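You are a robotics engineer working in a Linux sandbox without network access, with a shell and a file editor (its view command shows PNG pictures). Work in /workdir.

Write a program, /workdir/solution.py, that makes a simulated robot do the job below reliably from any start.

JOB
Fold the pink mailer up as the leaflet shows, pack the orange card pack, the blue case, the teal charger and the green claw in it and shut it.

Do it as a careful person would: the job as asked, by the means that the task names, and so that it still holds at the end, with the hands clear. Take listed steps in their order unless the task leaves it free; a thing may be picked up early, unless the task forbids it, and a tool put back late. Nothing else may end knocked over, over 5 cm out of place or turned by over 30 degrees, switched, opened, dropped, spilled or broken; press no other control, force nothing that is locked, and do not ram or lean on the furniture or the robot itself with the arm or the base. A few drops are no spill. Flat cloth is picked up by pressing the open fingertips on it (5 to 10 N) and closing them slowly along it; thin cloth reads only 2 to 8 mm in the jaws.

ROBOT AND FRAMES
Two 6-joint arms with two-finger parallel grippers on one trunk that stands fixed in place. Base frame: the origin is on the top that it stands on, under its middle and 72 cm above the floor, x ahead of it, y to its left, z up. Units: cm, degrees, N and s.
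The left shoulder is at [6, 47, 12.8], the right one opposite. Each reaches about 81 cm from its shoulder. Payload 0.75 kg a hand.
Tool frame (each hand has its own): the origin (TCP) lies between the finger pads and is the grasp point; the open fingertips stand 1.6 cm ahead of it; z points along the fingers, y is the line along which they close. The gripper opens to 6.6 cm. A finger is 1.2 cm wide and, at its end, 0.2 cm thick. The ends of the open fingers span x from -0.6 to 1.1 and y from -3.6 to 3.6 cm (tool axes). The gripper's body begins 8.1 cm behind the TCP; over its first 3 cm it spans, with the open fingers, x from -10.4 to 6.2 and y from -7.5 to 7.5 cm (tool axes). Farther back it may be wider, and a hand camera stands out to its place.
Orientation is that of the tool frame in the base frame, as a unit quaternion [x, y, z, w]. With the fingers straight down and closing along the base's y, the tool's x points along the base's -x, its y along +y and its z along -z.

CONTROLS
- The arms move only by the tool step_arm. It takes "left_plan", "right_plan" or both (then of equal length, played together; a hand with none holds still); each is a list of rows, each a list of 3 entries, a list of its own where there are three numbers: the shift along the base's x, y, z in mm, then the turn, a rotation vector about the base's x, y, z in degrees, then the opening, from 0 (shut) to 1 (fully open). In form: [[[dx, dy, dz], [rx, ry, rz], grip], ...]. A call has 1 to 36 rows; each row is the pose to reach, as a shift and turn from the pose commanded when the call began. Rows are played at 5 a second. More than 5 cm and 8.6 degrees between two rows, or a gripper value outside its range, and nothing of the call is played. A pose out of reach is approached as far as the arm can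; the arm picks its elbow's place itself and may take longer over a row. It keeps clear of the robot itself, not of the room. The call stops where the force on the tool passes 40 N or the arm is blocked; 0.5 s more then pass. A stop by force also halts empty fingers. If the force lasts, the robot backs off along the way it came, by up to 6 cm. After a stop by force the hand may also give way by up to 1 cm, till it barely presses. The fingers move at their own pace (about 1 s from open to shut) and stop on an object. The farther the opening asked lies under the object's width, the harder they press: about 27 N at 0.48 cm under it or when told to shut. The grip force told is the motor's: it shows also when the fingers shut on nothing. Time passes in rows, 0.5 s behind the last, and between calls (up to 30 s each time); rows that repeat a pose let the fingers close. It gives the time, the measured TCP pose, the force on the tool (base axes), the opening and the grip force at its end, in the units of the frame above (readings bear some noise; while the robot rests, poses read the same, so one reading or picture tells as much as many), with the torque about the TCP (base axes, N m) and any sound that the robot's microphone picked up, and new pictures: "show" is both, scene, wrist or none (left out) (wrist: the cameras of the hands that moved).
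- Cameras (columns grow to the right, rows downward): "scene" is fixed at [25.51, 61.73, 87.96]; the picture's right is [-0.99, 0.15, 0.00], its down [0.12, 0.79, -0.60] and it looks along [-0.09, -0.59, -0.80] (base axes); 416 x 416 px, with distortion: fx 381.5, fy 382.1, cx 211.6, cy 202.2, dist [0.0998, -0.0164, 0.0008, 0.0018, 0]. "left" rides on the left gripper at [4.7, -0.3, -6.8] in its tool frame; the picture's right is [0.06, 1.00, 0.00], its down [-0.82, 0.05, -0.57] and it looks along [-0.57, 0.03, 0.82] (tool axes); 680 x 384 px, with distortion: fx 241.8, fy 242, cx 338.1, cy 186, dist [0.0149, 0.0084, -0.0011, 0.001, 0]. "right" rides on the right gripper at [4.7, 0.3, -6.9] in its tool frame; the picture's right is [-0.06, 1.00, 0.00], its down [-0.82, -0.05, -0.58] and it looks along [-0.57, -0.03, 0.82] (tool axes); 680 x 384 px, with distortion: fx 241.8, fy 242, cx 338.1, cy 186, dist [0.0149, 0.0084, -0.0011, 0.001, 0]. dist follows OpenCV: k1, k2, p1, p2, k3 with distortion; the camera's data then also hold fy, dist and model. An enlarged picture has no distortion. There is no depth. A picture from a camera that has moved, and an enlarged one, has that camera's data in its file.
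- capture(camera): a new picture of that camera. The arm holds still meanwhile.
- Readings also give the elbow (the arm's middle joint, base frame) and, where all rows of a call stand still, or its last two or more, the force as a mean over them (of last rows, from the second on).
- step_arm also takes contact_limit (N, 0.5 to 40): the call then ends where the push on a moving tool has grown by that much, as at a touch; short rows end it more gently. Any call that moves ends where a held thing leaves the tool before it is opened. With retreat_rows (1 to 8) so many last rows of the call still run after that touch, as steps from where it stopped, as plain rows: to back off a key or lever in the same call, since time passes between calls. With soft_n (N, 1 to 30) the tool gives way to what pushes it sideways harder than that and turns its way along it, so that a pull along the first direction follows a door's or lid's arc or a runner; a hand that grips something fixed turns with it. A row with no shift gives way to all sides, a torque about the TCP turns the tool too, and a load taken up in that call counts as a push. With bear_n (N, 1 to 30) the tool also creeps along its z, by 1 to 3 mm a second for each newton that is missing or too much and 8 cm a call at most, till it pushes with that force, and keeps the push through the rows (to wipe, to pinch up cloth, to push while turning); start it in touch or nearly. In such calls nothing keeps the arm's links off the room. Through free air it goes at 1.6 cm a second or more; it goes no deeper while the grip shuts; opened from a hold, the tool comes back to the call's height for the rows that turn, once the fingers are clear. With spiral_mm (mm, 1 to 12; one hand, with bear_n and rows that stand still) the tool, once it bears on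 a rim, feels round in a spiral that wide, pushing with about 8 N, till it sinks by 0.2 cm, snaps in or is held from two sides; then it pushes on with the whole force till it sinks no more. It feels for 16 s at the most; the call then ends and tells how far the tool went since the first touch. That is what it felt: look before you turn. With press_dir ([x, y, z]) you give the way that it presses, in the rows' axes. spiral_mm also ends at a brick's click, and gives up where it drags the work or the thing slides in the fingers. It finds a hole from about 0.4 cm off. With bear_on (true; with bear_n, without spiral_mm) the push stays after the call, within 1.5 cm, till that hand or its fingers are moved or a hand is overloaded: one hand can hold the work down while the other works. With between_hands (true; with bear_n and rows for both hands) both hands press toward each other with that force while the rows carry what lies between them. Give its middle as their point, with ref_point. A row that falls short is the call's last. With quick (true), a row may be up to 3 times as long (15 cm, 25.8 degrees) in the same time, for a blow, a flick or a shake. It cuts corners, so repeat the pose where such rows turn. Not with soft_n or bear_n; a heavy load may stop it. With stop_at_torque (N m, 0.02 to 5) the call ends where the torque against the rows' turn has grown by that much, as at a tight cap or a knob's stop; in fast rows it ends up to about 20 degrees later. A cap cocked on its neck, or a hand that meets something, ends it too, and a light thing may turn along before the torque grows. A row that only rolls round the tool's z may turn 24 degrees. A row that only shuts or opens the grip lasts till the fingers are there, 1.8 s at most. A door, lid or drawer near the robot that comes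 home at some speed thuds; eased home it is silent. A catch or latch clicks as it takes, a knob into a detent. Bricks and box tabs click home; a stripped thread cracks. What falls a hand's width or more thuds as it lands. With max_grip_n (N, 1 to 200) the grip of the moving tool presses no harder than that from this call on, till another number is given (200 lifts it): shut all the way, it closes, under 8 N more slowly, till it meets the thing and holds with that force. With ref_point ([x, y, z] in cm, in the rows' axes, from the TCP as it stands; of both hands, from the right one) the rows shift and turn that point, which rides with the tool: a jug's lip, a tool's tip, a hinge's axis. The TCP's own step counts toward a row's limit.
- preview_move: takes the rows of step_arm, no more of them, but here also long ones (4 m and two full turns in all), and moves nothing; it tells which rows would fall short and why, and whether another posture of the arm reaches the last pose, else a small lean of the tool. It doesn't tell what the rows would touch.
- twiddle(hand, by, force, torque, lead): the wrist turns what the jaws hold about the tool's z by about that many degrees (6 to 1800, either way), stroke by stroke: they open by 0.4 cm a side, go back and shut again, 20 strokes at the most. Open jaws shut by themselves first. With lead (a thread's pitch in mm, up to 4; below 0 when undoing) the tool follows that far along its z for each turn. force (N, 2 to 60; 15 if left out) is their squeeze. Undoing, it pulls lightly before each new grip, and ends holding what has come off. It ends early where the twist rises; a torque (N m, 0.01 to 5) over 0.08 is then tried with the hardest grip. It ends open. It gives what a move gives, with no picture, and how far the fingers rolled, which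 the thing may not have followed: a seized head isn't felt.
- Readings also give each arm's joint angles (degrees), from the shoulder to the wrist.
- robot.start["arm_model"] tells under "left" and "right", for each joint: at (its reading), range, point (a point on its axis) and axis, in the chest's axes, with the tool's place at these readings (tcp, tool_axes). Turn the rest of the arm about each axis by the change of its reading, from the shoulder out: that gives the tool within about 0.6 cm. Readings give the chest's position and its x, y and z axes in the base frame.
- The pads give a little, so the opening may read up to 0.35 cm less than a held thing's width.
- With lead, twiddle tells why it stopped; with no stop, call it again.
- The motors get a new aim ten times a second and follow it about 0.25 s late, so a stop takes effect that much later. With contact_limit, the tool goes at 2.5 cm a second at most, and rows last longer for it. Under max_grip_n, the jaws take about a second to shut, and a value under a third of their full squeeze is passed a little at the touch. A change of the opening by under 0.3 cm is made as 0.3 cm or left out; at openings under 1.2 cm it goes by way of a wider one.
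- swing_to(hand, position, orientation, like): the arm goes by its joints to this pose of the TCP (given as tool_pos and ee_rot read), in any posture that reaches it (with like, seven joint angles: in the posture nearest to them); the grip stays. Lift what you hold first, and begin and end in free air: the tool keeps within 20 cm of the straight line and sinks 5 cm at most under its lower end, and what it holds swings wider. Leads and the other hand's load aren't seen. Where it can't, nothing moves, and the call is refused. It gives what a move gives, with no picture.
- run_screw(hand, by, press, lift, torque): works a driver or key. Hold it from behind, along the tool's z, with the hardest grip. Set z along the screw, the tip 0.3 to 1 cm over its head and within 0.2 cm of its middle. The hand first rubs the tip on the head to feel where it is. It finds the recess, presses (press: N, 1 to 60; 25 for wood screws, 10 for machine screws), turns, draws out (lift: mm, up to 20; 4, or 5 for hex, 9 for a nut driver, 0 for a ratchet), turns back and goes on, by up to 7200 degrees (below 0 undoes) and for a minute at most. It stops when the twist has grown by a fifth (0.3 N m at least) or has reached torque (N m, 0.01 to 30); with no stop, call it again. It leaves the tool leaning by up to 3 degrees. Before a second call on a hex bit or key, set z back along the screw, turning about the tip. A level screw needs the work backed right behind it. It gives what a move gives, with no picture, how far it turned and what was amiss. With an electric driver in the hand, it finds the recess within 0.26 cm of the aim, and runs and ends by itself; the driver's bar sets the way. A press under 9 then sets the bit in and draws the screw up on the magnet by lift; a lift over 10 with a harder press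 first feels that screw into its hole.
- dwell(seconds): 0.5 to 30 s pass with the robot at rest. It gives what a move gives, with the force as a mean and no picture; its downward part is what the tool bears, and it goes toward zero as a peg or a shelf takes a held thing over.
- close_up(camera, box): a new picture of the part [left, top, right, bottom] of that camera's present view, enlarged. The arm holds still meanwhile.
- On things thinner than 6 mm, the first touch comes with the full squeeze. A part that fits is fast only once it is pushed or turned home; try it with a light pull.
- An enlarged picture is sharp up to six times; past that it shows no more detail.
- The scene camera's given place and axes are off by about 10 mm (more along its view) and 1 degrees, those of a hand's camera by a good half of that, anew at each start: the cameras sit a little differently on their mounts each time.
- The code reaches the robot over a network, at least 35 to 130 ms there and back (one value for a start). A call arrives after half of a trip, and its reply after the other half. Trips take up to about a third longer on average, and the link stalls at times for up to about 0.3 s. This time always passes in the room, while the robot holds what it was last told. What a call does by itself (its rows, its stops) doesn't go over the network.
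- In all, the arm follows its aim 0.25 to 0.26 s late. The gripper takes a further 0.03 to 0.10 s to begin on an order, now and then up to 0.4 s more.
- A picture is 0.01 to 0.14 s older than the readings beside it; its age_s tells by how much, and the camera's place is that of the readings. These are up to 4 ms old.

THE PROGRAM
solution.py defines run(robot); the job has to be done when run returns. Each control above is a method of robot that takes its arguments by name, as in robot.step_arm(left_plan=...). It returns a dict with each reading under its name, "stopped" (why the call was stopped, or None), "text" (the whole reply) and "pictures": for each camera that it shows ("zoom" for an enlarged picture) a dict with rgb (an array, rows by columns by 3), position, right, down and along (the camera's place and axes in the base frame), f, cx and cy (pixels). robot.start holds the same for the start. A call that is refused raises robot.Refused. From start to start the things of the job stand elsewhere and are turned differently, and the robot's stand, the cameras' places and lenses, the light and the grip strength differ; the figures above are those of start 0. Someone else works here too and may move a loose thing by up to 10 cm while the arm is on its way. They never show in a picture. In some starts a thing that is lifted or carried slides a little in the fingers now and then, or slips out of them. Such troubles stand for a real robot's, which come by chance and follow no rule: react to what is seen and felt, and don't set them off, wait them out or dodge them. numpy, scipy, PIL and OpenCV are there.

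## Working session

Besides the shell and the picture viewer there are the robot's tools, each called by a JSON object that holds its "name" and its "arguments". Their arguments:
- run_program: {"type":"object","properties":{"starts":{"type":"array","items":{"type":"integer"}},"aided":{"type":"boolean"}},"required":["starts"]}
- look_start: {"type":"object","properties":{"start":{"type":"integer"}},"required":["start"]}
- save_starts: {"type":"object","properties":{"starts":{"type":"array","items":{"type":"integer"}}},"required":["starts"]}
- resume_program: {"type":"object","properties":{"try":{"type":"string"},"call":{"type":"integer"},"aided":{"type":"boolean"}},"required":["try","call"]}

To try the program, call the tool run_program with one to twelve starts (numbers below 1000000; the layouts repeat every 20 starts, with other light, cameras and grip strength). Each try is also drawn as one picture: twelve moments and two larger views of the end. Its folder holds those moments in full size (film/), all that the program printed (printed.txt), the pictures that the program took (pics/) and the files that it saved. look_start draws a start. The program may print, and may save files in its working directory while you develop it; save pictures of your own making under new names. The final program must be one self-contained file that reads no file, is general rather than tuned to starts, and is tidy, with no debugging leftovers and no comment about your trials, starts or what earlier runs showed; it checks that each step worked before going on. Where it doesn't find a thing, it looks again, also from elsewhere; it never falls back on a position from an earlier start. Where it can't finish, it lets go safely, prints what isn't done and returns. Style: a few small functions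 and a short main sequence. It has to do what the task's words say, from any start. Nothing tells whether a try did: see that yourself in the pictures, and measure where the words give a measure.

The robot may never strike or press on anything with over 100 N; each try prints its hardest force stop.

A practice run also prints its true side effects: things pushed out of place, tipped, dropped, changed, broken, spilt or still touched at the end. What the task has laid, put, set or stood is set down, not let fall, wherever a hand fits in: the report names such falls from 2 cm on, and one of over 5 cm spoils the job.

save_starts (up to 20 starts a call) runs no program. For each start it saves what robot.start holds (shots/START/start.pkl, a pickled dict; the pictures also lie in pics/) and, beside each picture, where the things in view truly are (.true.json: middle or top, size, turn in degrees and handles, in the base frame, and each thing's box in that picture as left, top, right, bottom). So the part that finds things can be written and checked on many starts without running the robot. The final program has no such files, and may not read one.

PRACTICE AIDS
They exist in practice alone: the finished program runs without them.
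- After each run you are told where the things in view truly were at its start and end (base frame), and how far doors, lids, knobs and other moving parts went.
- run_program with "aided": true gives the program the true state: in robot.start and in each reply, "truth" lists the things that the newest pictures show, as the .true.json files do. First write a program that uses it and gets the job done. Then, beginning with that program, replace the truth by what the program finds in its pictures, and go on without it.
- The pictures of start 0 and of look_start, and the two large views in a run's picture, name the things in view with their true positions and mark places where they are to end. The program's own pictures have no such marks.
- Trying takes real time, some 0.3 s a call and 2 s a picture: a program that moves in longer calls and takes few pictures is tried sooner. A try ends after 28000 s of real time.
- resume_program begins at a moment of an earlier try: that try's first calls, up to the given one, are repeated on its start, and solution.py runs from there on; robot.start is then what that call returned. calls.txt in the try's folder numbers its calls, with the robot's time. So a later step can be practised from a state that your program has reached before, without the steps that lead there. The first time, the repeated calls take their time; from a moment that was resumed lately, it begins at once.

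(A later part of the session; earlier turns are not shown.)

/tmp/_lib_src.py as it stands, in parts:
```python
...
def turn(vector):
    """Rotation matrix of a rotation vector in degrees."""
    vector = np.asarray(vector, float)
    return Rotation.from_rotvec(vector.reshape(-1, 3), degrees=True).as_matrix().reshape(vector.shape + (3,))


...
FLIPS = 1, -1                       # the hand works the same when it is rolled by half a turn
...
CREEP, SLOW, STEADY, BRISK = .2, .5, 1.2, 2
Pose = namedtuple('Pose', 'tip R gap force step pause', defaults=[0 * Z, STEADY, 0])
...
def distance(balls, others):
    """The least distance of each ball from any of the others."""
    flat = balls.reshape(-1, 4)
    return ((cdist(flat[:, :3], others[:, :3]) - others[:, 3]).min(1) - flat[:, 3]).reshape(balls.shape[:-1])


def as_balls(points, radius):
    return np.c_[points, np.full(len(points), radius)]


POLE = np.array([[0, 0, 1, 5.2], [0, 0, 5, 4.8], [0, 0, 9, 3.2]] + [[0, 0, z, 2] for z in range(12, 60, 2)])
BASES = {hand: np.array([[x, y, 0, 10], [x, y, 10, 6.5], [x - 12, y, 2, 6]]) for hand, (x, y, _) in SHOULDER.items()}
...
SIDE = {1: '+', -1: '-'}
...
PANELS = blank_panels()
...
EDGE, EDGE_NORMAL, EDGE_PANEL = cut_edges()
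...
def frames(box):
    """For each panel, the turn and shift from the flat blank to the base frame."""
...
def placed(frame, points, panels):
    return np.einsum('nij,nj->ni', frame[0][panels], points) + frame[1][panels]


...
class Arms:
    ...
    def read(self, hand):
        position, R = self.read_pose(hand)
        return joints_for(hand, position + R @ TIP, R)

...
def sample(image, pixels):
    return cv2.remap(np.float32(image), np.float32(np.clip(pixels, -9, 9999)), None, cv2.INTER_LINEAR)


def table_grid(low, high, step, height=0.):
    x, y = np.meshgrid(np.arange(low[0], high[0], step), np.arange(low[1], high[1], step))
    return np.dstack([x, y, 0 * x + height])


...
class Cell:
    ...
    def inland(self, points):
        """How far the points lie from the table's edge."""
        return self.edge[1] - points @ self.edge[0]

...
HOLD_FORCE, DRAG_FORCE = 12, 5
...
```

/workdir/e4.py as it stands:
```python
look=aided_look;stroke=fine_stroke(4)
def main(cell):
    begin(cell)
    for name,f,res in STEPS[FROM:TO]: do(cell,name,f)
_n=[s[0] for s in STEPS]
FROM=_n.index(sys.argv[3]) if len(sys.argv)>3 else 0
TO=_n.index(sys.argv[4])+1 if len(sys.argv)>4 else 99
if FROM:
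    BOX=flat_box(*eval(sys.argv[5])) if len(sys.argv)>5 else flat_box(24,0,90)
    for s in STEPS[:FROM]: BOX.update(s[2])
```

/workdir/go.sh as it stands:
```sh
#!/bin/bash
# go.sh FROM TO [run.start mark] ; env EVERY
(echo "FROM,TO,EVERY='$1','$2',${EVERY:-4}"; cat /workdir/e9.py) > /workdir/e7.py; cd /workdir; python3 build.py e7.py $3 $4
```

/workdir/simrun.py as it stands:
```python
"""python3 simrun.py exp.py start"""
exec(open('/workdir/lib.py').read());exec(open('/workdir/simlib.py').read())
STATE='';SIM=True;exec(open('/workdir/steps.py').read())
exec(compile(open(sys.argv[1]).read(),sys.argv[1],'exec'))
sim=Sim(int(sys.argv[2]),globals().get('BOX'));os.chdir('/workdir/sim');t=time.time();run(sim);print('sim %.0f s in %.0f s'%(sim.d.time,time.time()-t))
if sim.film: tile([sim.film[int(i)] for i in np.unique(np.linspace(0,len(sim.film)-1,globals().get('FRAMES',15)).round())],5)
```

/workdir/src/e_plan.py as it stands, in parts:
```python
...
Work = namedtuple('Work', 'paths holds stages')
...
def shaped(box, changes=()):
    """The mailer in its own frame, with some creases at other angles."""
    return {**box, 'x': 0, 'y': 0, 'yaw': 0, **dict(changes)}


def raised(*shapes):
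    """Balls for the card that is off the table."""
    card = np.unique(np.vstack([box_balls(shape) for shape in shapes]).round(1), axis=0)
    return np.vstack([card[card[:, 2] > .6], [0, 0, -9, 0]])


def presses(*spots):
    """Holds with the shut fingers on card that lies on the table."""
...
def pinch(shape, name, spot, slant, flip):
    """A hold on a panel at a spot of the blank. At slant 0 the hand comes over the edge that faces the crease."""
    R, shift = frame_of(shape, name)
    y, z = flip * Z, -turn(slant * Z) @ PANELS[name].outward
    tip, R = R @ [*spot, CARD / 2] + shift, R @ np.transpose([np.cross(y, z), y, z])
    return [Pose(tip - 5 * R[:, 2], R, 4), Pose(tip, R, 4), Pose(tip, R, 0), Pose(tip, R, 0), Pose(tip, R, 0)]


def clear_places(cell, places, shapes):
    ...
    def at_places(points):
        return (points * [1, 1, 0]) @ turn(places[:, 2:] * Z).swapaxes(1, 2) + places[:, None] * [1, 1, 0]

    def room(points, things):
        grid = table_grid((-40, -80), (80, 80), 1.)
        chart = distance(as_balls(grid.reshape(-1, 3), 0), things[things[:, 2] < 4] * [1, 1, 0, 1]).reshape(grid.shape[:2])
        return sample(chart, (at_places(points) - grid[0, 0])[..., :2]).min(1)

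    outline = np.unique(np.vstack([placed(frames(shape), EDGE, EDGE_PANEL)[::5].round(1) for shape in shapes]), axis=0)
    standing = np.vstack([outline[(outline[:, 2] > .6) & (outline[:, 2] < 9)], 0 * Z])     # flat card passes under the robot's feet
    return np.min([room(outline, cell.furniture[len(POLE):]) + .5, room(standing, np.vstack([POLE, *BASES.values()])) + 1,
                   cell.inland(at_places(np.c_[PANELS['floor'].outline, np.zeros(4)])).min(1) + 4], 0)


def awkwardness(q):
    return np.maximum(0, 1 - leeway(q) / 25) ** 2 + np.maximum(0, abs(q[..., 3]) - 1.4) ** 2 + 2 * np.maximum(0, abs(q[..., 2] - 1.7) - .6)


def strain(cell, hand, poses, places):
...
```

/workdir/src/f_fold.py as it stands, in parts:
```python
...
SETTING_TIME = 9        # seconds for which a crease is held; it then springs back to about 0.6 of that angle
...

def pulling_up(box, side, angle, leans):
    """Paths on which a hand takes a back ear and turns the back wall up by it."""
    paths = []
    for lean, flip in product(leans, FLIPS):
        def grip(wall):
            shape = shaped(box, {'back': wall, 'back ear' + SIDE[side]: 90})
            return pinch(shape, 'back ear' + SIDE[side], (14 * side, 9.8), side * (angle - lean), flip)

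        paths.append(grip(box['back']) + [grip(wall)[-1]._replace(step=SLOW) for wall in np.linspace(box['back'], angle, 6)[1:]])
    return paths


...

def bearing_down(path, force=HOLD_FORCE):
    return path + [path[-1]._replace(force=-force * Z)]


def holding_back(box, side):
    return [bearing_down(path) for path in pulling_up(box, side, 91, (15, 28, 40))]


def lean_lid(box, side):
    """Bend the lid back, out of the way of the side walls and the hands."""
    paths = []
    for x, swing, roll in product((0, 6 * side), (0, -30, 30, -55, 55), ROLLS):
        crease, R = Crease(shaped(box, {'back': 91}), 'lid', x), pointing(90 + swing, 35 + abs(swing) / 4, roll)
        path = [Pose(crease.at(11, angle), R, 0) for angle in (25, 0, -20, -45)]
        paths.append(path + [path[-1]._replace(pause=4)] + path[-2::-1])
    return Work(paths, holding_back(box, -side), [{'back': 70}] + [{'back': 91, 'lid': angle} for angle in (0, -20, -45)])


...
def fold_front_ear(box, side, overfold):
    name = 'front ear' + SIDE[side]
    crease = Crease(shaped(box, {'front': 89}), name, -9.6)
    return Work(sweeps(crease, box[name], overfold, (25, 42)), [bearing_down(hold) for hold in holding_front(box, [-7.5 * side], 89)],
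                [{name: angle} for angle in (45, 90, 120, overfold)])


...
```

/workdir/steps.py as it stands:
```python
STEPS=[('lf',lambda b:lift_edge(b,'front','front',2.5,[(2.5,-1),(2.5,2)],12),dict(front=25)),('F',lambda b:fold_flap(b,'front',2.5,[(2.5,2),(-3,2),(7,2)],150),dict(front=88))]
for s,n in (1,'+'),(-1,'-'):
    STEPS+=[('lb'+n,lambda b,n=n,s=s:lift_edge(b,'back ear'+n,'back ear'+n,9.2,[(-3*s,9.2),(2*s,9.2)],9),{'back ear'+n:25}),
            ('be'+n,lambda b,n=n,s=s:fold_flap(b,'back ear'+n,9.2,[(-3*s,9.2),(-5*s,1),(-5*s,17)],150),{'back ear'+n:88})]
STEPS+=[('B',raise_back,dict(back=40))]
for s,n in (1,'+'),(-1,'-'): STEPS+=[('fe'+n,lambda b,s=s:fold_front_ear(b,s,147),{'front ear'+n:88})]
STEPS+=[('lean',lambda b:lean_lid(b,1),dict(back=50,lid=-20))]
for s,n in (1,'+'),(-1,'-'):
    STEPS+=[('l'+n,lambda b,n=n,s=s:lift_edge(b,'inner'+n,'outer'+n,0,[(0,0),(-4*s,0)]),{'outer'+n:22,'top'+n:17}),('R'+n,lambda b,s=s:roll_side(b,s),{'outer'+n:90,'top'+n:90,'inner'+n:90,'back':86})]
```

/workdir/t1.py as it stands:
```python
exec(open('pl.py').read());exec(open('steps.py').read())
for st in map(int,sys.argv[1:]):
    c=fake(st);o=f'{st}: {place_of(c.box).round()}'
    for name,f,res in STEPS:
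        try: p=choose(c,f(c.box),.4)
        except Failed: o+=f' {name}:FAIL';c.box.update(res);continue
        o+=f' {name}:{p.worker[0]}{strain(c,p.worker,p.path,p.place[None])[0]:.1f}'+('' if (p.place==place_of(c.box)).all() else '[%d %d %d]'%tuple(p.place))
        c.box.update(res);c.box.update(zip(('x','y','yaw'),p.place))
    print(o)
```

```bash
cd /workdir && python3 sh.py s ta 1 100 | sed 's/sound//' | cut -c1-220 | awk 'NF>0' | awk '{k=$0; sub(/^[0-9]+ /,"",k); gsub(/:[0-9]+/,"",k); gsub(/[-0-9.]+/,"",k); if (k!=p) print; p=k}' | head -70
```

```text
3    fr88 ba34 be+88 be-88 M25.8 3.8 -153
7    fr91 ba34 be+88 be-88 M25.8 3.7 -153  front/RfA:27 front/RfB:27 inner+/pole:1
8    fr91 ba34 be+88 be-88 M28.0 -14.1 -242 tilt2  front/RfA:34 front/RfB:37
9    fr88 ba34 be+88 be-88 M28.1 -14.0 -242  front/RfA:27 front/RfB:27
10    fr88 ba34 be+88 be-88 M28.1 -14.0 -242
14    fr89 ba34 be+88 be-88 M28.0 -14.1 -242  front/RfA:29 front/RfB:29
16 fe+ l   fr91 ba34 fe+15 be+88 be-88 M28.0 -14.2 -242  front/RfA:29 front/RfB:30 front ear+/LfB:1
19 fe+ l   fr92 ba34 fe+143 be+88 be-88 M28.0 -14.2 -242  front/RfA:30 front/RfB:27 front ear+/LfB:1 front ear+/LfA:2
20 fe+ l   fr91 ba34 fe+159 be+88 be-88 M28.0 -14.2 -242  front/RfA:28 front/RfB:27 front ear+/LfA:2
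29 fe+ l   fr89 ba34 fe+92 be+88 be-88 M27.9 -14.2 -243  front/RfA:31 front/RfB:29 front ear+/LfA:1 front ear+/LfB:0
30 fe+ l   fr90 ba34 fe+92 be+88 be-88 M27.9 -14.2 -243  front/RfA:27 front/RfB:27
31    fr88 ba34 fe+92 be+88 be-88 M27.9 -14.2 -243  front/RfA:27 front/RfB:27
32    fr88 ba34 fe+92 be+88 be-88 M27.9 -14.2 -243
36    fr89 ba34 fe+92 be+88 be-88 M27.9 -14.2 -243  front/LfA:29 front/LfB:29 front ear+/LfB:0
38 fe- r   fr88 ba34 fe+73 be+88 fe-17 be-88 M27.8 -14.2 -243  front/LfA:32 front/LfB:36 front ear+/LfB:3 front ear-/RfA:1
52 fe- r   fr86 ba34 fe+50 be+88 fe-86 be-88 M27.6 -14.0 -243  front/LfA:28 front/LfB:28 front ear+/LfB:1
53    fr88 ba34 fe+62 be+88 fe-86 be-88 M27.7 -14.0 -243  front/LfA:27 front/LfB:27 front ear+/LfB:1
54    fr88 ba34 fe+62 be+88 fe-86 be-88 M27.7 -14.0 -243
58    fr89 ba90 fe+62 be+88 fe-86 be-89 M27.6 -13.9 -243  back ear-/RfA:30 back ear-/RfB:29 front ear-/RfB:8
59    fr88 ba92 fe+62 be+88 fe-87 be-89 M27.6 -13.9 -242  front ear-/RfB:10 back ear-/RfA:29 back ear-/RfB:29
60 lean l   fr89 ba90 li-43 fe+62 be+88 fe-82 be-85 M26.6 -13.9 -238  back ear-/RfA:29 back ear-/RfB:29 LfA/tuck:1 LfA/lid:2 front ear-/RfA:0 LfB/lid:2
61 lean l   fr89 ba90 li-42 fe+62 be+88 fe-82 be-85 M26.6 -13.9 -238  LfB/lid:2 back ear-/RfA:27 back ear-/RfB:27
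65 lean l   fr88 ba91 li-22 fe+62 be+88 fe-81 be-84 M26.6 -13.9 -238  LfB/lid:1 back ear-/RfA:27 back ear-/RfB:27 LfA/lid:0
66    fr88 ba44 li-24 fe+62 be+88 fe-86 be-88 M27.0 -13.6 -238  back ear-/RfA:27 back ear-/RfB:27 front ear-/RfA:1 front ear-/Rrail:0
67    fr88 ba44 li-24 fe+62 be+88 fe-86 be-88 M27.0 -13.6 -238
71    fr88 ba44 li-24 fe+62 be+88 fe-86 be-88 M27.0 -13.6 -238  floor/RfA:10 floor/RfB:10
73 l+ l   fr88 ba44 li-24 fe+62 be+88 fe-86 be-88 M27.0 -13.6 -238  floor/RfA:11 floor/RfB:11 LfB/table:29 inner+/LfB:12
74 l+ l   fr88 ba44 li-24 t+8 i+8 fe+62 be+88 fe-86 be-88 M27.1 -13.6 -238  LfB/table:5 floor/RfA:11 floor/RfB:11 inner+/LfB:12
75 l+ l   fr88 ba44 li-24 fe+62 be+88 fe-86 be-88 M27.1 -13.6 -238  floor/RfA:13 floor/RfB:13 inner+/LfB:10
76 l+ l   fr88 ba44 li-24 fe+62 be+88 fe-86 be-88 M27.1 -13.6 -238  floor/RfA:17 floor/RfB:19 LfB/table:24
77 l+ l   fr85 ba44 li-24 o+13 t+-9 i+-10 fe+62 be+88 fe-86 be-88 M27.1 -13.7 -238  LfB/table:17 floor/RfA:17 floor/RfB:17 inner+/LfB:13
78 l+ l   fr81 ba44 li-24 o+56 t+7 i+-5 fe+81 be+88 fe-86 be-88 M27.2 -13.8 -238  floor/RfA:17 floor/RfB:17 inner+/LfB:13
79 l+ l   fr83 ba44 li-24 o+23 i+-12 fe+69 be+88 fe-86 be-88 M27.1 -13.8 -238  floor/RfA:17 floor/RfB:17 inner+/LfB:1
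80    fr83 ba44 li-24 o+23 i+-12 fe+69 be+88 fe-86 be-88 M27.1 -13.8 -238  floor/RfA:13 floor/RfB:13
81    fr83 ba44 li-24 o+23 i+-12 fe+69 be+88 fe-86 be-88 M27.1 -13.8 -238
86    fr83 ba44 li-24 o+23 i+-12 fe+69 be+88 fe-86 be-88 M27.0 -13.9 -238  front/RfA:27 front/RfB:28
87    fr89 ba57 li-25 o+7 i+-12 fe+59 be+88 fe-86 be-88 M25.4 -9.1 -266  front/RfA:32 front/RfB:40 pole/tuck:8
88    fr83 ba48 li-22 o+16 i+-12 fe+61 be+88 fe-86 be-88 M24.5 -9.0 -266  pole/tuck:5 front/RfA:31 front/RfB:37
89    fr83 ba48 li-22 o+16 i+-12 fe+61 be+88 fe-86 be-88 M24.5 -9.0 -266
94    fr84 ba49 li-23 o+15 i+-12 fe+61 be+88 fe-86 be-88 M24.4 -9.0 -266  front/RfA:27 front/RfB:27 lid/pole:1
95    fr84 ba45 li-21 o+15 i+-12 fe+60 be+88 fe-86 be-88 M26.2 -8.7 -265  lid/pole:2 front/RfA:34 front/RfB:31 pole/tuck:4 pole/wing+:1
96    fr83 ba46 li-23 o+16 i+-12 fe+60 be+88 fe-86 be-88 M26.2 -8.7 -265  pole/tuck:3 front/RfA:36 front/RfB:31
97    fr83 ba46 li-23 o+16 i+-12 fe+60 be+88 fe-86 be-88 M26.2 -8.7 -265
```

```bash
cd /workdir
python3 - <<'E'
p='/workdir/src/e_plan.py';s=open(p).read()
a=s.index("    def room(points, things):");b=s.index("def awkwardness")
s=s[:a]+'''    def room(points, things):
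        grid = table_grid((-40, -80), (80, 80), 1.)
        chart = distance(as_balls(grid.reshape(-1, 3), 0), things * [1, 1, 0, 1]).reshape(grid.shape[:2])
        points = np.unique(np.vstack([np.round(points * [.7, .7, 0]) / .7, 0 * Z]), axis=0)
        return sample(chart, (at_places(points) - grid[0, 0])[..., :2]).min(1)

    outline = np.vstack([placed(frames(shape), EDGE, EDGE_PANEL)[::5] for shape in shapes])
    card, stands, others = raised(*shapes)[:, :3], np.vstack([POLE, *BASES.values()]), cell.furniture[len(POLE):]
    return np.min([room(outline, others[others[:, 2] < 4]) + .5,
                   room(card[card[:, 2] < 10], stands[stands[:, 2] < 4]) + 1,       # flat card passes under the robot's feet
                   room(card, stands[stands[:, 2] > 9]),
                   cell.inland(at_places(np.c_[PANELS['floor'].outline, np.zeros(4)])).min(1) + 4], 0)


'''+s[b:]
open(p,'w').write(s)
p='/workdir/src/f_fold.py';s=open(p).read()
a=s.index("def pulling_up");b=s.index("def bearing_down")
s=s[:a]+'''def pulling_up(box, side, angle, leans, follow):
    """Paths on which a hand takes a back ear and turns the back wall up by it; the hand follows that share of the turn."""
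    paths = []
    for lean, flip in product(leans, FLIPS):
        def grip(wall):
            shape = shaped(box, {'back': wall, 'back ear' + SIDE[side]: 90})
            return pinch(shape, 'back ear' + SIDE[side], (14 * side, 9.8), side * (wall - lean + follow * (angle - wall)), flip)

        paths.append(grip(box['back']) + [grip(wall)[-1]._replace(step=SLOW) for wall in np.linspace(box['back'], angle, 6)[1:]])
    return paths


def raise_back(box):
    paths = []
    for path in pulling_up(box, 1, 85, (15, 30), .2) + pulling_up(box, -1, 85, (15, 30), .2):
        half = path[-2]
        paths.append(path + [path[-1]._replace(pause=SETTING_TIME), half, half._replace(gap=4), Pose(half.tip - 6 * half.R[:, 2], half.R, 4)])
    return Work(paths, presses((-6, -1), (6, -1), (-14, 0), (14, 0)), [{'back': angle} for angle in range(10, 81, 14)])


'''+s[b:]
s=s.replace("pulling_up(box, side, 91, (15, 28, 40))","pulling_up(box, side, 91, (15, 28, 40), 1)").replace("[-7.5 * side], 89","[-5.5 * side], 90")
open(p,'w').write(s)
E
cat > ev.sh <<'E'
#!/bin/bash
python3 sh.py s ${3:-t}a $1 $2 | sed 's/sound//' | cut -c1-240 | awk '{k=$0; sub(/^[0-9]+ /,"",k); gsub(/:[0-9]+/,"",k); gsub(/[-0-9.]+/,"",k); if (k!=p) print; p=k}'
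E
chmod +x ev.sh; (python3 t1.py 1 3 19 > /tmp/t1.txt &) ; python3 simrun.py e4.py 10 B R- "(28,-6,119)" 2>&1 | tail -50; sleep 20; cat /tmp/t1.txt
```

```text
   plan [ 26. -12. 119.] right [6] hold [14.  0.] [-0.15 -0.09 -0.98] 1.1s
   plan [ 25.85 -12.2  119.  ] right [6] hold [14.  0.] [-0.15 -0.09 -0.98] 1.1s
31 B > front:88 back ear+:88 back ear-:88 x:28 y:-11 yaw:128
   plan [ 27.73 -10.63 127.89] left [0] hold [-5.5  -6.66] [ 0.34  0.   -0.94] 0.4s
53 fe+ > front:88 front ear+:92 back ear+:88 back ear-:88 x:28 y:-11 yaw:127
   plan [ 26.  -14.  127.4] right [2] hold [ 5.5  -6.66] [-0.34  0.   -0.94] 0.4s
   plan [ 25.89 -14.16 127.36] right [2] hold [ 5.5  -6.66] [-0.34  0.   -0.94] 0.4s
83 fe- > front:88 front ear+:92 back ear+:88 front ear-:86 back ear-:88 x:26 y:-14 yaw:127
   plan [ 26.   -10.    87.22] left [27] hold [-10.5    3.11] [ 0.    0.26 -0.97] 0.9s
   plan [ 25.78 -11.01  96.7 ] left [12] hold [-10.5    3.11] [ 0.    0.64 -0.77] 0.9s
104 lean > front:88 front ear+:92 back ear+:88 front ear-:86 back ear-:88 x:31 y:-10 yaw:97
   plan [ 31.45 -10.04  97.2 ] left [3] hold [0. 0.] [-0.15 -0.09 -0.98] 0.7s
118 l+ > front:88 outer+:25 inner+:-15 front ear+:92 back ear+:88 front ear-:86 back ear-:88 x:31 y:-10 yaw:97
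   plan [30.   -4.   77.18] left [3] hold [-10.5    3.11] [ 0.    0.47 -0.88] 0.6s
   plan [30.01 -4.27 77.35] left [3] hold [-10.5    3.11] [ 0.    0.47 -0.88] 0.6s
141 R+ > front:88 outer+:90 top+:90 inner+:90 front ear+:90 back ear+:88 front ear-:86 back ear-:88 x:36 y:-6 yaw:77
   plan [30.   -6.   97.08] right [1] hold [4. 0.] [-0.15 -0.09 -0.98] 0.6s
best_drag:870 < slide:888 < perform:907 < do:1189 < main:4 Failed('neither hand can slide the mailer')
sim 307 s in 29 s
1: [ 22. -15.  46.] lf:r0.0 F:r0.0 lb+:l0.0 be+:l0.0[24 -24 46] lb-:r0.0[18 -18 16] be-:r0.0[22 -22 16] B:r0.0[28 -12 116] fe+:l0.0 fe-:r0.0 lean:l0.0 l+:l0.0[34 -12 136] R+:l0.5[28 -12 106] l-:r0.0[24 -4 106] R-:r0.0
3: [ 18.  -8. 113.] lf:l0.0[20 -8 123] F:l0.1 lb+:l0.0[24 -16 73] be+:l0.0 lb-:r0.0[20 -18 23] be-:r0.0 B:r0.0[22 -16 -57] fe+:l0.1[26 -18 93] fe-:r0.0[20 -12 133] lean:l0.0 l+:l0.0[26 -18 83] R+:r0.0[20 -10 -37] l-:l0.0[26 -10 -97] R-:l0.3
19: [ 13. -28.  59.] lf:r0.0[16 -24 99] F:r0.0[16 -22 99] lb+:l0.0[22 -24 49] be+:l0.7 lb-:r0.0[18 -10 139] be-:r0.0 B:r0.0[36 -10 229] fe+:r0.2[40 -4 229] fe-:r0.0[20 -12 139] lean:l0.0[22 -12 139] l+:l0.0[12 -24 79] R+:FAIL l-:r0.0[16 -10 159] R-:r0.0[18 -10 149]
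```

```bash
cd /workdir && ./ev.sh 10 18 lrt; ./ev.sh 94 100 lrt; python3 sh.py s lrta 128 140 | sed 's/sound//; s/F 0 0 0//g' | cut -c1-280
```

```text
10   |l 11.9 -2.2 21.9 e -0.0 0.0 -0.2 F 0 0 0 g6.6|r -6.1 10.4 22.1 e 0.2 0.1 -0.0 F 0 0 0 g6.6 fr88 be+88 be-88 M25.9 -12.2 119
13   |l 14.1 -0.0 0.3 e 0.1 -0.0 -0.0 F 0 0 0 g-0.1|r -33.4 11.3 23.5 e 0.1 -0.1 0.0 F 0 0 0 g6.6 fr88 be+88 be-88 M25.9 -12.2 119  LfA/outer+:12 LfB/outer+:6
15 B r  |l 14.0 0.0 0.3 e 0.0 0.0 -0.0 F 0 0 0 g-0.1|r -10.5 9.8 3.6 e 0.0 -0.0 -0.1 F 0 0 0 g0.2 fr88 be+88 be-90 M25.9 -12.2 119  LfA/outer+:14 LfB/outer+:7 back ear-/RfA:27 back ear-/RfB:27
16 B r  |l 13.9 0.1 0.3 e 0.0 -0.2 -0.0 F 0 0 0 g-0.1|r -10.5 8.7 4.2 e -0.7 0.8 -0.1 F 0 0 0 g0.3 fr88 ba14 be+88 be-90 M27.5 -11.0 126  back ear-/RfA:35 back ear-/RfB:36 LfA/outer+:17 LfB/outer+:10
94   |l 56.3 -8.6 23.4 e -0.0 0.1 -0.0 F 0 0 0 g6.6|r -10.5 8.8 4.2 e 0.3 0.2 1.0 F 0 0 0 g0.2 fr86 ba14 fe+92 be+88 fe-90 be-90 M31.0 -10.0 98  back ear-/RfA:34 back ear-/RfB:34 pole/wing+:10 front ear-/Rblock:26
95   |l -0.3 7.3 16.0 e -0.0 0.1 -0.4 F 0 0 0 g-0.1|r -10.5 8.5 4.0 e 0.3 -0.1 0.8 F 0 0 0 g0.2 fr85 ba14 fe+92 be+88 fe-84 be-90 M31.1 -10.0 98  front ear-/Rblock:26 back ear-/RfA:29 back ear-/RfB:29
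96 lean l  |l -0.1 19.7 14.6 e 0.0 0.0 0.4 F 0 0 0 g-0.1|r -10.5 8.3 3.9 e 0.3 -0.3 0.7 F 0 0 0 g0.2 fr84 ba14 fe+92 be+88 fe-81 be-90 M31.1 -9.9 98  front ear-/Rblock:26 back ear-/RfA:30 back ear-/RfB:30
97 lean l  |l -0.1 19.7 14.7 e 0.0 0.0 0.4 F 0 0 0 g-0.1|r -10.5 8.2 3.9 e 0.3 -0.4 0.7 F 0 0 0 g0.2 fr83 ba15 li-2 fe+92 be+88 fe-82 be-90 M31.1 -9.9 98  front ear-/Rblock:39 back ear-/RfA:32 back ear-/RfB:32 pole/tuck:0
98 lean l  |l -0.1 19.8 14.7 e 0.0 0.0 0.4 F 0 0 0 g-0.1|r -10.5 8.2 3.9 e 0.3 -0.5 0.7 F 0 0 0 g0.2 fr83 ba15 li-2 fe+92 be+88 fe-82 be-90 M31.1 -9.9 98  pole/tuck:0 front ear-/Rblock:36 back ear-/RfA:33 back ear-/RfB:34
99 lean l  |l -0.1 19.8 14.7 e 0.0 0.0 0.4 F 0 0 0 g-0.1|r -10.5 8.1 3.9 e 0.3 -0.6 0.6 F 0 0 0 g0.2 fr82 ba16 fe+92 be+88 fe-82 be-90 M31.1 -9.9 98  pole/tuck:0 front ear-/Rblock:37 back ear-/RfA:33 back ear-/RfB:33
100 lean l  |l -0.1 19.8 14.7 e 0.0 0.0 0.4 F 0 0 0 g-0.1|r -10.5 8.0 3.8 e 0.3 -0.7 0.6 F 0 0 0 g0.2 fr82 ba16 li-2 fe+92 be+88 fe-83 be-90 M31.1 -9.9 98  pole/tuck:0 front ear-/Rblock:36 back ear-/RfA:32 back ear-/RfB:32
128   |l 50.6 9.2 23.4 e 0.1 0.1 -0.0  g6.6|r -10.5 14.1 5.9 e -0.0 -0.0 -0.1  g4.0 fr88 o+25 i+-15 fe+92 be+88 fe-86 be-88 M30.0 -4.3 77
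129   |l 50.7 12.9 23.4 e 0.1 0.1 -0.0  g6.6|r -10.4 9.7 3.4 e 0.2 0.8 0.2  g0.2 fr88 o+25 i+-15 fe+92 be+88 fe-86 be-93 M35.4 -5.1 79  back ear-/RfA:35 back ear-/RfB:35 lid/pole:1 pole/tuck:4
130   |l 27.8 3.9 0.7 e 0.0 0.0 -0.1  g-0.1|r -10.4 9.6 3.1 e 0.1 0.6 -0.1  g0.2 fr88 o+25 i+-15 fe+92 be+88 fe-86 be-92 M35.5 -5.3 79  back ear-/RfA:29 back ear-/RfB:29
131 R+ l  |l 19.3 4.6 7.9 e 0.1 -0.0 0.1  g-0.1|r -10.5 9.5 2.9 e -0.1 0.4 -0.4  g0.2 fr88 ba2 o+46 t+5 i+-8 fe+92 be+88 o-2 fe-86 be-92 w-2 M35.7 -5.5 78 tilt3  back ear-/RfA:29 back ear-/RfB:29 inner+/LfB:2 pole/tuck:1
132 R+ l  |l 11.5 5.0 11.1 e -0.1 0.0 -0.1  g0.7|r -10.5 9.5 2.7 e -0.2 0.3 -0.5  g0.2 fr88 ba3 o+88 t+6 i+-8 fe+92 be+88 o-2 fe-86 be-91 w-2 M35.8 -5.7 78 tilt3  pole/tuck:2 back ear-/RfA:29 back ear-/RfB:29 inner+/LfB:1
133 R+ l  |l 9.6 5.0 9.2 e 0.2 -0.1 -0.3  g3.3|r -10.5 9.5 2.6 e -0.3 0.3 -0.6  g0.2 fr88 ba3 o+91 t+29 i+9 fe+97 be+90 fe-86 be-90 M35.9 -5.9 77 tilt3  back ear-/RfA:27 back ear-/RfB:27 inner+/LfB:3
134 R+ l  |l 8.8 5.0 5.8 e 0.1 -0.2 -0.2  g6.0|r -10.5 9.4 2.5 e -0.3 0.2 -0.7  g0.2 fr88 ba2 o+91 t+67 i+12 fe+95 be+88 fe-86 be-90 M35.9 -5.9 77 tilt2  back ear-/RfA:29 back ear-/RfB:29 inner+/LfB:3
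135 R+ l  |l 9.1 4.9 3.7 e 0.1 -0.2 -0.2  g5.2|r -10.5 9.4 2.4 e -0.3 0.1 -0.8  g0.2 fr88 o+90 t+99 i+21 fe+93 be+88 fe-86 be-90 M35.9 -5.9 77  back ear-/RfA:29 back ear-/RfB:29 inner+/LfB:3
136 R+ l  |l 9.7 4.9 2.7 e -0.2 -0.1 0.1  g2.9|r -10.5 9.4 2.4 e -0.3 0.1 -0.9  g0.2 fr88 o+90 t+100 i+54 fe+90 be+88 fe-86 be-90 M35.9 -5.9 78  back ear-/RfA:31 back ear-/RfB:30 inner+/LfB:3
137 R+ l  |l 10.5 4.9 2.7 e -0.3 -0.2 0.5  g0.8|r -10.5 9.4 2.3 e -0.3 0.0 -0.9  g0.2 fr88 o+90 t+90 i+90 fe+90 be+88 fe-86 be-90 M36.0 -5.9 78  back ear-/RfA:31 back ear-/RfB:30 inner+/LfB:27 LfA/outer+:24 click+:0
138 R+ l  |l 10.8 5.2 10.5 e 0.1 -0.1 0.3  g2.5|r -10.5 9.3 2.2 e -0.3 -0.0 -1.0  g0.2 fr88 o+90 t+90 i+90 fe+90 be+88 fe-86 be-90 M36.0 -6.0 77  back ear-/RfA:30 back ear-/RfB:30 LfA/outer+:24 inner+/LfB:27
139   |l 10.9 5.2 10.5 e 0.1 -0.1 0.4  g2.5|r -10.1 6.5 8.7 e 0.0 -0.0 0.2  g4.0 fr88 o+90 t+90 i+90 fe+90 be+88 fe-86 be-88 M36.1 -6.0 77  back ear-/RfA:29 back ear-/RfB:29
140   |l 10.8 5.2 10.6 e 0.1 -0.1 0.5  g2.5|r -11.1 4.8 22.3 e 0.0 -0.0 0.1  g6.6 fr88 o+90 t+90 i+90 fe+90 be+88 fe-86 be-88 M36.1 -6.0 77
```

```bash
cd /workdir && python3 - <<'E'
p='/workdir/src/f_fold.py';s=open(p).read()
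a=s.index("def pulling_up");b=s.index("def lean_lid")
s=s[:a]+'''def pulling_up(box, side, angle, leans, force=0):
    """Paths on which a hand takes a back ear and turns the back wall up by it, bearing down with this force."""
    paths = []
    for lean, flip in product(leans, FLIPS):
        def grip(wall):
            shape = shaped(box, {'back': wall, 'back ear' + SIDE[side]: 90})
            return pinch(shape, 'back ear' + SIDE[side], (14 * side, 9.8), side * (angle - lean), flip)

        paths.append(grip(box['back']) + [grip(wall)[-1]._replace(force=-force * Z, step=SLOW) for wall in np.linspace(box['back'], angle, 6)])
    return paths


def raise_back(box):
    paths = []
    for path in pulling_up(box, 1, 82, (25, 40, 55)) + pulling_up(box, -1, 82, (25, 40, 55)):
        half = path[-3]
        paths.append(path + [path[-1]._replace(pause=SETTING_TIME), half, half._replace(gap=4), Pose(half.tip - 6 * half.R[:, 2], half.R, 4)])
    return Work(paths, presses((-6, -1), (6, -1)), [{'back': angle} for angle in range(10, 81, 14)])


def bearing_down(path, force=HOLD_FORCE):
    return path + [path[-1]._replace(force=-force * Z)]


def holding_back(box, side):
    return pulling_up(box, side, 92, (15, 28, 40), 10)


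'''+s[b:]
open(p,'w').write(s)
E
sed -i "s/dict(back=40)/dict(back=37)/" steps.py; python3 simrun.py e4.py 10 lean R- "(26,-14,127)" 2>&1 | tail -50; ./ev.sh 1 99 | tail -42
```

```text
   plan [ 26. -10. 127.] left [21] hold [-10.5    3.05] [ 0.    0.64 -0.77] 1.2s
   plan [ 32.   -12.    95.32] left [27] hold [-10.5    3.05] [ 0.    0.64 -0.77] 1.1s
   plan [ 31.57 -12.03  95.36] left [27] hold [-10.5    3.05] [ 0.    0.64 -0.77] 1.1s
31 lean > front:88 back:43 lid:-18 front ear+:88 back ear+:88 front ear-:88 back ear-:88 x:31 y:-11 yaw:101
   plan [ 31.14 -11.47 101.25] left [3] hold [0. 0.] [-0.15 -0.09 -0.98] 1.0s
45 l+ > front:88 back:43 lid:-18 outer+:24 inner+:-14 front ear+:88 back ear+:88 front ear-:88 back ear-:88 x:31 y:-12 yaw:101
   plan [ 26.    -8.   -38.74] right [1] hold [-10.5    3.05] [ 0.    0.26 -0.97] 0.9s
   plan [ 26.08  -8.08 -38.8 ] right [1] hold [-10.5    3.05] [ 0.    0.26 -0.97] 0.9s
68 R+ > front:88 back:84 lid:-17 outer+:90 top+:90 inner+:90 front ear+:90 back ear+:90 front ear-:88 back ear-:88 x:26 y:-8 yaw:-38
   plan [ 26.   -8.  -97.5] left [2] hold [0. 0.] [-0.15 -0.09 -0.98] 0.8s
   plan [ 25.81  -8.09 -97.55] left [2] hold [0. 0.] [-0.15 -0.09 -0.98] 0.7s
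90 l- > front:88 back:84 lid:-17 outer+:90 top+:90 inner+:90 front ear+:90 back ear+:90 outer-:29 top-:-2 inner-:-16 front ear-:88 back ear-:88 x:26 y:-8 yaw:-98
   plan [  28.    -12.   -107.66] left [4] hold [5.5 0. ] [-0.09  0.15 -0.98] 0.9s
   plan [  27.7   -11.47 -107.42] left [4] hold [5.5 0. ] [-0.09  0.15 -0.98] 0.8s
114 R- > front:88 back:85 lid:-17 outer+:90 top+:90 inner+:90 front ear+:90 back ear+:90 outer-:90 top-:90 inner-:90 front ear-:90 back ear-:90 x:28 y:-12 yaw:-108
sim 299 s in 29 s
24 lean l   fr89 ba89 li-34 fe+88 be+88 fe-81 be-84 M30.4 -11.5 101  LfB/lid:2 back ear-/RfA:29 back ear-/RfB:29 front ear-/RfA:0 front ear-/RfB:0
26 lean l   fr89 ba88 li-32 fe+88 be+88 fe-80 be-84 M30.4 -11.5 101  LfB/lid:1 back ear-/RfA:28 back ear-/RfB:28 front ear-/RfA:0
28 lean l   fr89 ba88 li-17 fe+88 be+88 fe-81 be-84 M30.5 -11.5 101  front ear-/RfA:2 LfB/lid:2 back ear-/RfA:27 back ear-/RfB:27 front ear-/RfB:1
29    fr88 ba43 li-18 fe+88 be+88 fe-88 be-88 M31.1 -11.5 101  front ear-/RfA:0 back ear-/RfA:27 back ear-/RfB:27
30    fr88 ba43 li-18 fe+88 be+88 fe-88 be-88 M31.1 -11.5 101
34    fr88 ba43 li-18 fe+88 be+88 fe-88 be-88 M31.1 -11.5 101  floor/RfA:10 floor/RfB:10
36 l+ l   fr88 ba43 li-18 fe+88 be+88 fe-88 be-88 M31.1 -11.5 101  floor/RfA:11 floor/RfB:11 LfA/table:27 inner+/LfA:12
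37 l+ l   fr88 ba43 li-18 t+7 i+8 fe+88 be+88 fe-88 be-88 M31.2 -11.5 101  floor/RfA:11 floor/RfB:11 inner+/LfA:12
38 l+ l   fr88 ba43 li-18 fe+88 be+88 fe-88 be-88 M31.2 -11.5 101  floor/RfA:13 floor/RfB:13 inner+/LfA:10
39 l+ l   fr88 ba43 li-18 fe+88 be+88 fe-88 be-88 M31.2 -11.5 101  floor/RfA:12 floor/RfB:12 LfA/table:29
40 l+ l   fr88 ba43 li-18 o+22 t+-13 i+-23 fe+88 be+88 fe-88 be-88 M31.2 -11.5 101  LfA/table:12 floor/RfA:16 floor/RfB:16 inner+/LfA:12
41 l+ l   fr88 ba43 li-18 o+57 t+6 i+-6 fe+88 be+88 fe-88 be-88 M31.2 -11.5 101  floor/RfA:14 floor/RfB:14 inner+/LfA:9
42 l+ l   fr88 ba43 li-18 o+24 i+-14 fe+88 be+88 fe-88 be-88 M31.2 -11.5 101  floor/RfA:16 floor/RfB:16 inner+/LfA:1
43    fr88 ba43 li-18 o+24 i+-14 fe+88 be+88 fe-88 be-88 M31.2 -11.5 101  floor/RfA:11 floor/RfB:11
44    fr88 ba43 li-18 o+24 i+-14 fe+88 be+88 fe-88 be-88 M31.2 -11.5 101
49    fr91 ba43 li-18 o+24 i+-14 fe+88 be+88 fe-88 be-88 M31.1 -11.6 101  front/RfA:27 front/RfB:28
52    fr88 ba43 li-18 o+24 i+-14 fe+88 be+88 fe-88 be-88 M26.1 -8.1 -39
56    fr88 ba92 li-17 o+24 i+-14 fe+88 be+89 fe-88 be-89 M26.3 -7.8 -37  back ear-/LfA:31 back ear-/LfB:31 Lcam/wing-:1
57    fr88 ba92 li-17 o+24 i+-14 fe+88 be+89 fe-88 be-89 M26.3 -7.8 -37  back ear-/LfA:27 back ear-/LfB:28
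58 R+ r   fr88 ba92 li-17 o+48 t+5 i+-8 fe+88 be+89 fe-88 be-89 M26.3 -7.8 -38 tilt1  back ear-/LfA:29 back ear-/LfB:30 inner+/RfA:2
59 R+ r   fr88 ba92 li-17 o+90 t+6 i+-7 fe+90 be+90 o-2 fe-88 be-88 M26.3 -7.8 -37 tilt2  back ear-/LfA:29 back ear-/LfB:29 inner+/RfA:1
60 R+ r   fr88 ba92 li-17 o+90 t+30 i+11 fe+90 be+90 fe-88 be-89 M26.2 -7.8 -38 tilt1  back ear-/LfA:29 back ear-/LfB:28 inner+/RfA:3
61 R+ r   fr88 ba92 li-17 o+90 t+63 i+17 fe+90 be+90 fe-88 be-89 M26.1 -7.7 -38  back ear-/LfA:31 back ear-/LfB:32 inner+/RfA:3 RfB/top+:4 outer+/RfB:13
62 R+ r   fr88 ba91 li-17 o+89 t+86 i+32 fe+89 be+90 fe-88 be-89 M26.1 -7.7 -38  back ear-/LfA:30 back ear-/LfB:30 inner+/RfA:3
63 R+ r   fr88 ba91 li-17 o+89 t+97 i+57 fe+90 be+90 fe-88 be-89 M26.1 -7.8 -37  back ear-/LfA:27 back ear-/LfB:27 inner+/RfA:3 outer+/RfB:3
64 R+ r   fr88 ba91 li-17 o+89 t+84 i+94 fe+90 be+90 fe-88 be-89 M26.2 -7.8 -37  back ear-/LfA:27 back ear-/LfB:27 inner+/RfA:33 outer+/RfB:27 click+:0
65 R+ r   fr88 ba90 li-17 o+90 t+90 i+90 fe+90 be+90 fe-88 be-89 M26.2 -7.8 -37  back ear-/LfA:27 back ear-/LfB:27 outer+/RfB:28 inner+/RfA:33
66    fr88 ba84 li-17 o+90 t+90 i+90 fe+90 be+90 fe-88 be-88 M26.1 -7.9 -38  back ear-/LfA:27 back ear-/LfB:27
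67    fr88 ba84 li-17 o+90 t+90 i+90 fe+90 be+90 fe-88 be-88 M26.1 -7.9 -38
72    fr88 ba84 li-17 o+90 t+90 i+90 fe+90 be+90 fe-88 be-88 M26.1 -7.9 -37  front/RfA:29 front/RfB:30
75    fr89 ba84 li-17 o+90 t+90 i+90 fe+90 be+90 fe-88 be-88 M25.8 -8.1 -98
79    fr88 ba84 li-19 o+90 t+90 i+90 fe+90 be+90 fe-88 be-88 M25.8 -8.1 -98  floor/RfA:9 floor/RfB:9 lid/Rrail:1
81 l- l   fr88 ba84 li-19 o+90 t+90 i+90 fe+90 be+90 fe-88 be-88 M25.8 -8.1 -98  floor/RfA:11 floor/RfB:11 lid/Rrail:1 LfA/table:36 inner-/LfA:12
82 l- l   fr88 ba84 li-19 o+90 t+90 i+90 fe+90 be+90 t-7 i-8 fe-88 be-88 M25.8 -8.1 -98  LfA/table:6 floor/RfA:11 floor/RfB:11 lid/Rrail:1 inner-/LfA:11
83 l- l   fr88 ba84 li-19 o+90 t+90 i+90 fe+90 be+90 fe-88 be-88 M25.8 -8.1 -98  floor/RfA:11 floor/RfB:11 lid/Rrail:1 inner-/LfA:10
84 l- l   fr88 ba84 li-19 o+90 t+90 i+90 fe+90 be+90 fe-88 be-88 M25.8 -8.1 -98  floor/RfA:16 floor/RfB:16 lid/Rrail:1 LfA/table:36
85 l- l   fr88 ba84 li-19 o+90 t+90 i+90 fe+90 be+90 o-28 t--17 i--30 fe-88 be-88 M25.8 -8.2 -98  LfA/table:17 floor/RfA:12 floor/RfB:12 lid/Rrail:1 inner-/LfA:13
86 l- l   fr88 ba84 li-19 o+90 t+90 i+90 fe+90 be+90 o-60 t-3 i--9 fe-88 be-88 M25.8 -8.2 -98  floor/RfA:12 floor/RfB:12 lid/Rrail:1 inner-/LfA:7
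88    fr88 ba84 li-17 o+90 t+90 i+90 fe+90 be+90 o-29 t--2 i--16 fe-88 be-88 M25.9 -8.2 -98  floor/RfA:12 floor/RfB:12 lid/Rrail:1
89    fr88 ba84 li-17 o+90 t+90 i+90 fe+90 be+90 o-29 t--2 i--16 fe-88 be-88 M25.9 -8.2 -98
94    fr91 ba84 li-17 o+90 t+90 i+90 fe+90 be+90 o-29 t--2 i--16 fe-88 be-88 M25.9 -8.2 -98  front/RfA:27 front/RfB:27
97    fr89 ba84 li-17 o+90 t+90 i+90 fe+90 be+90 o-29 t--2 i--16 fe-88 be-88 M27.7 -11.5 -107
```

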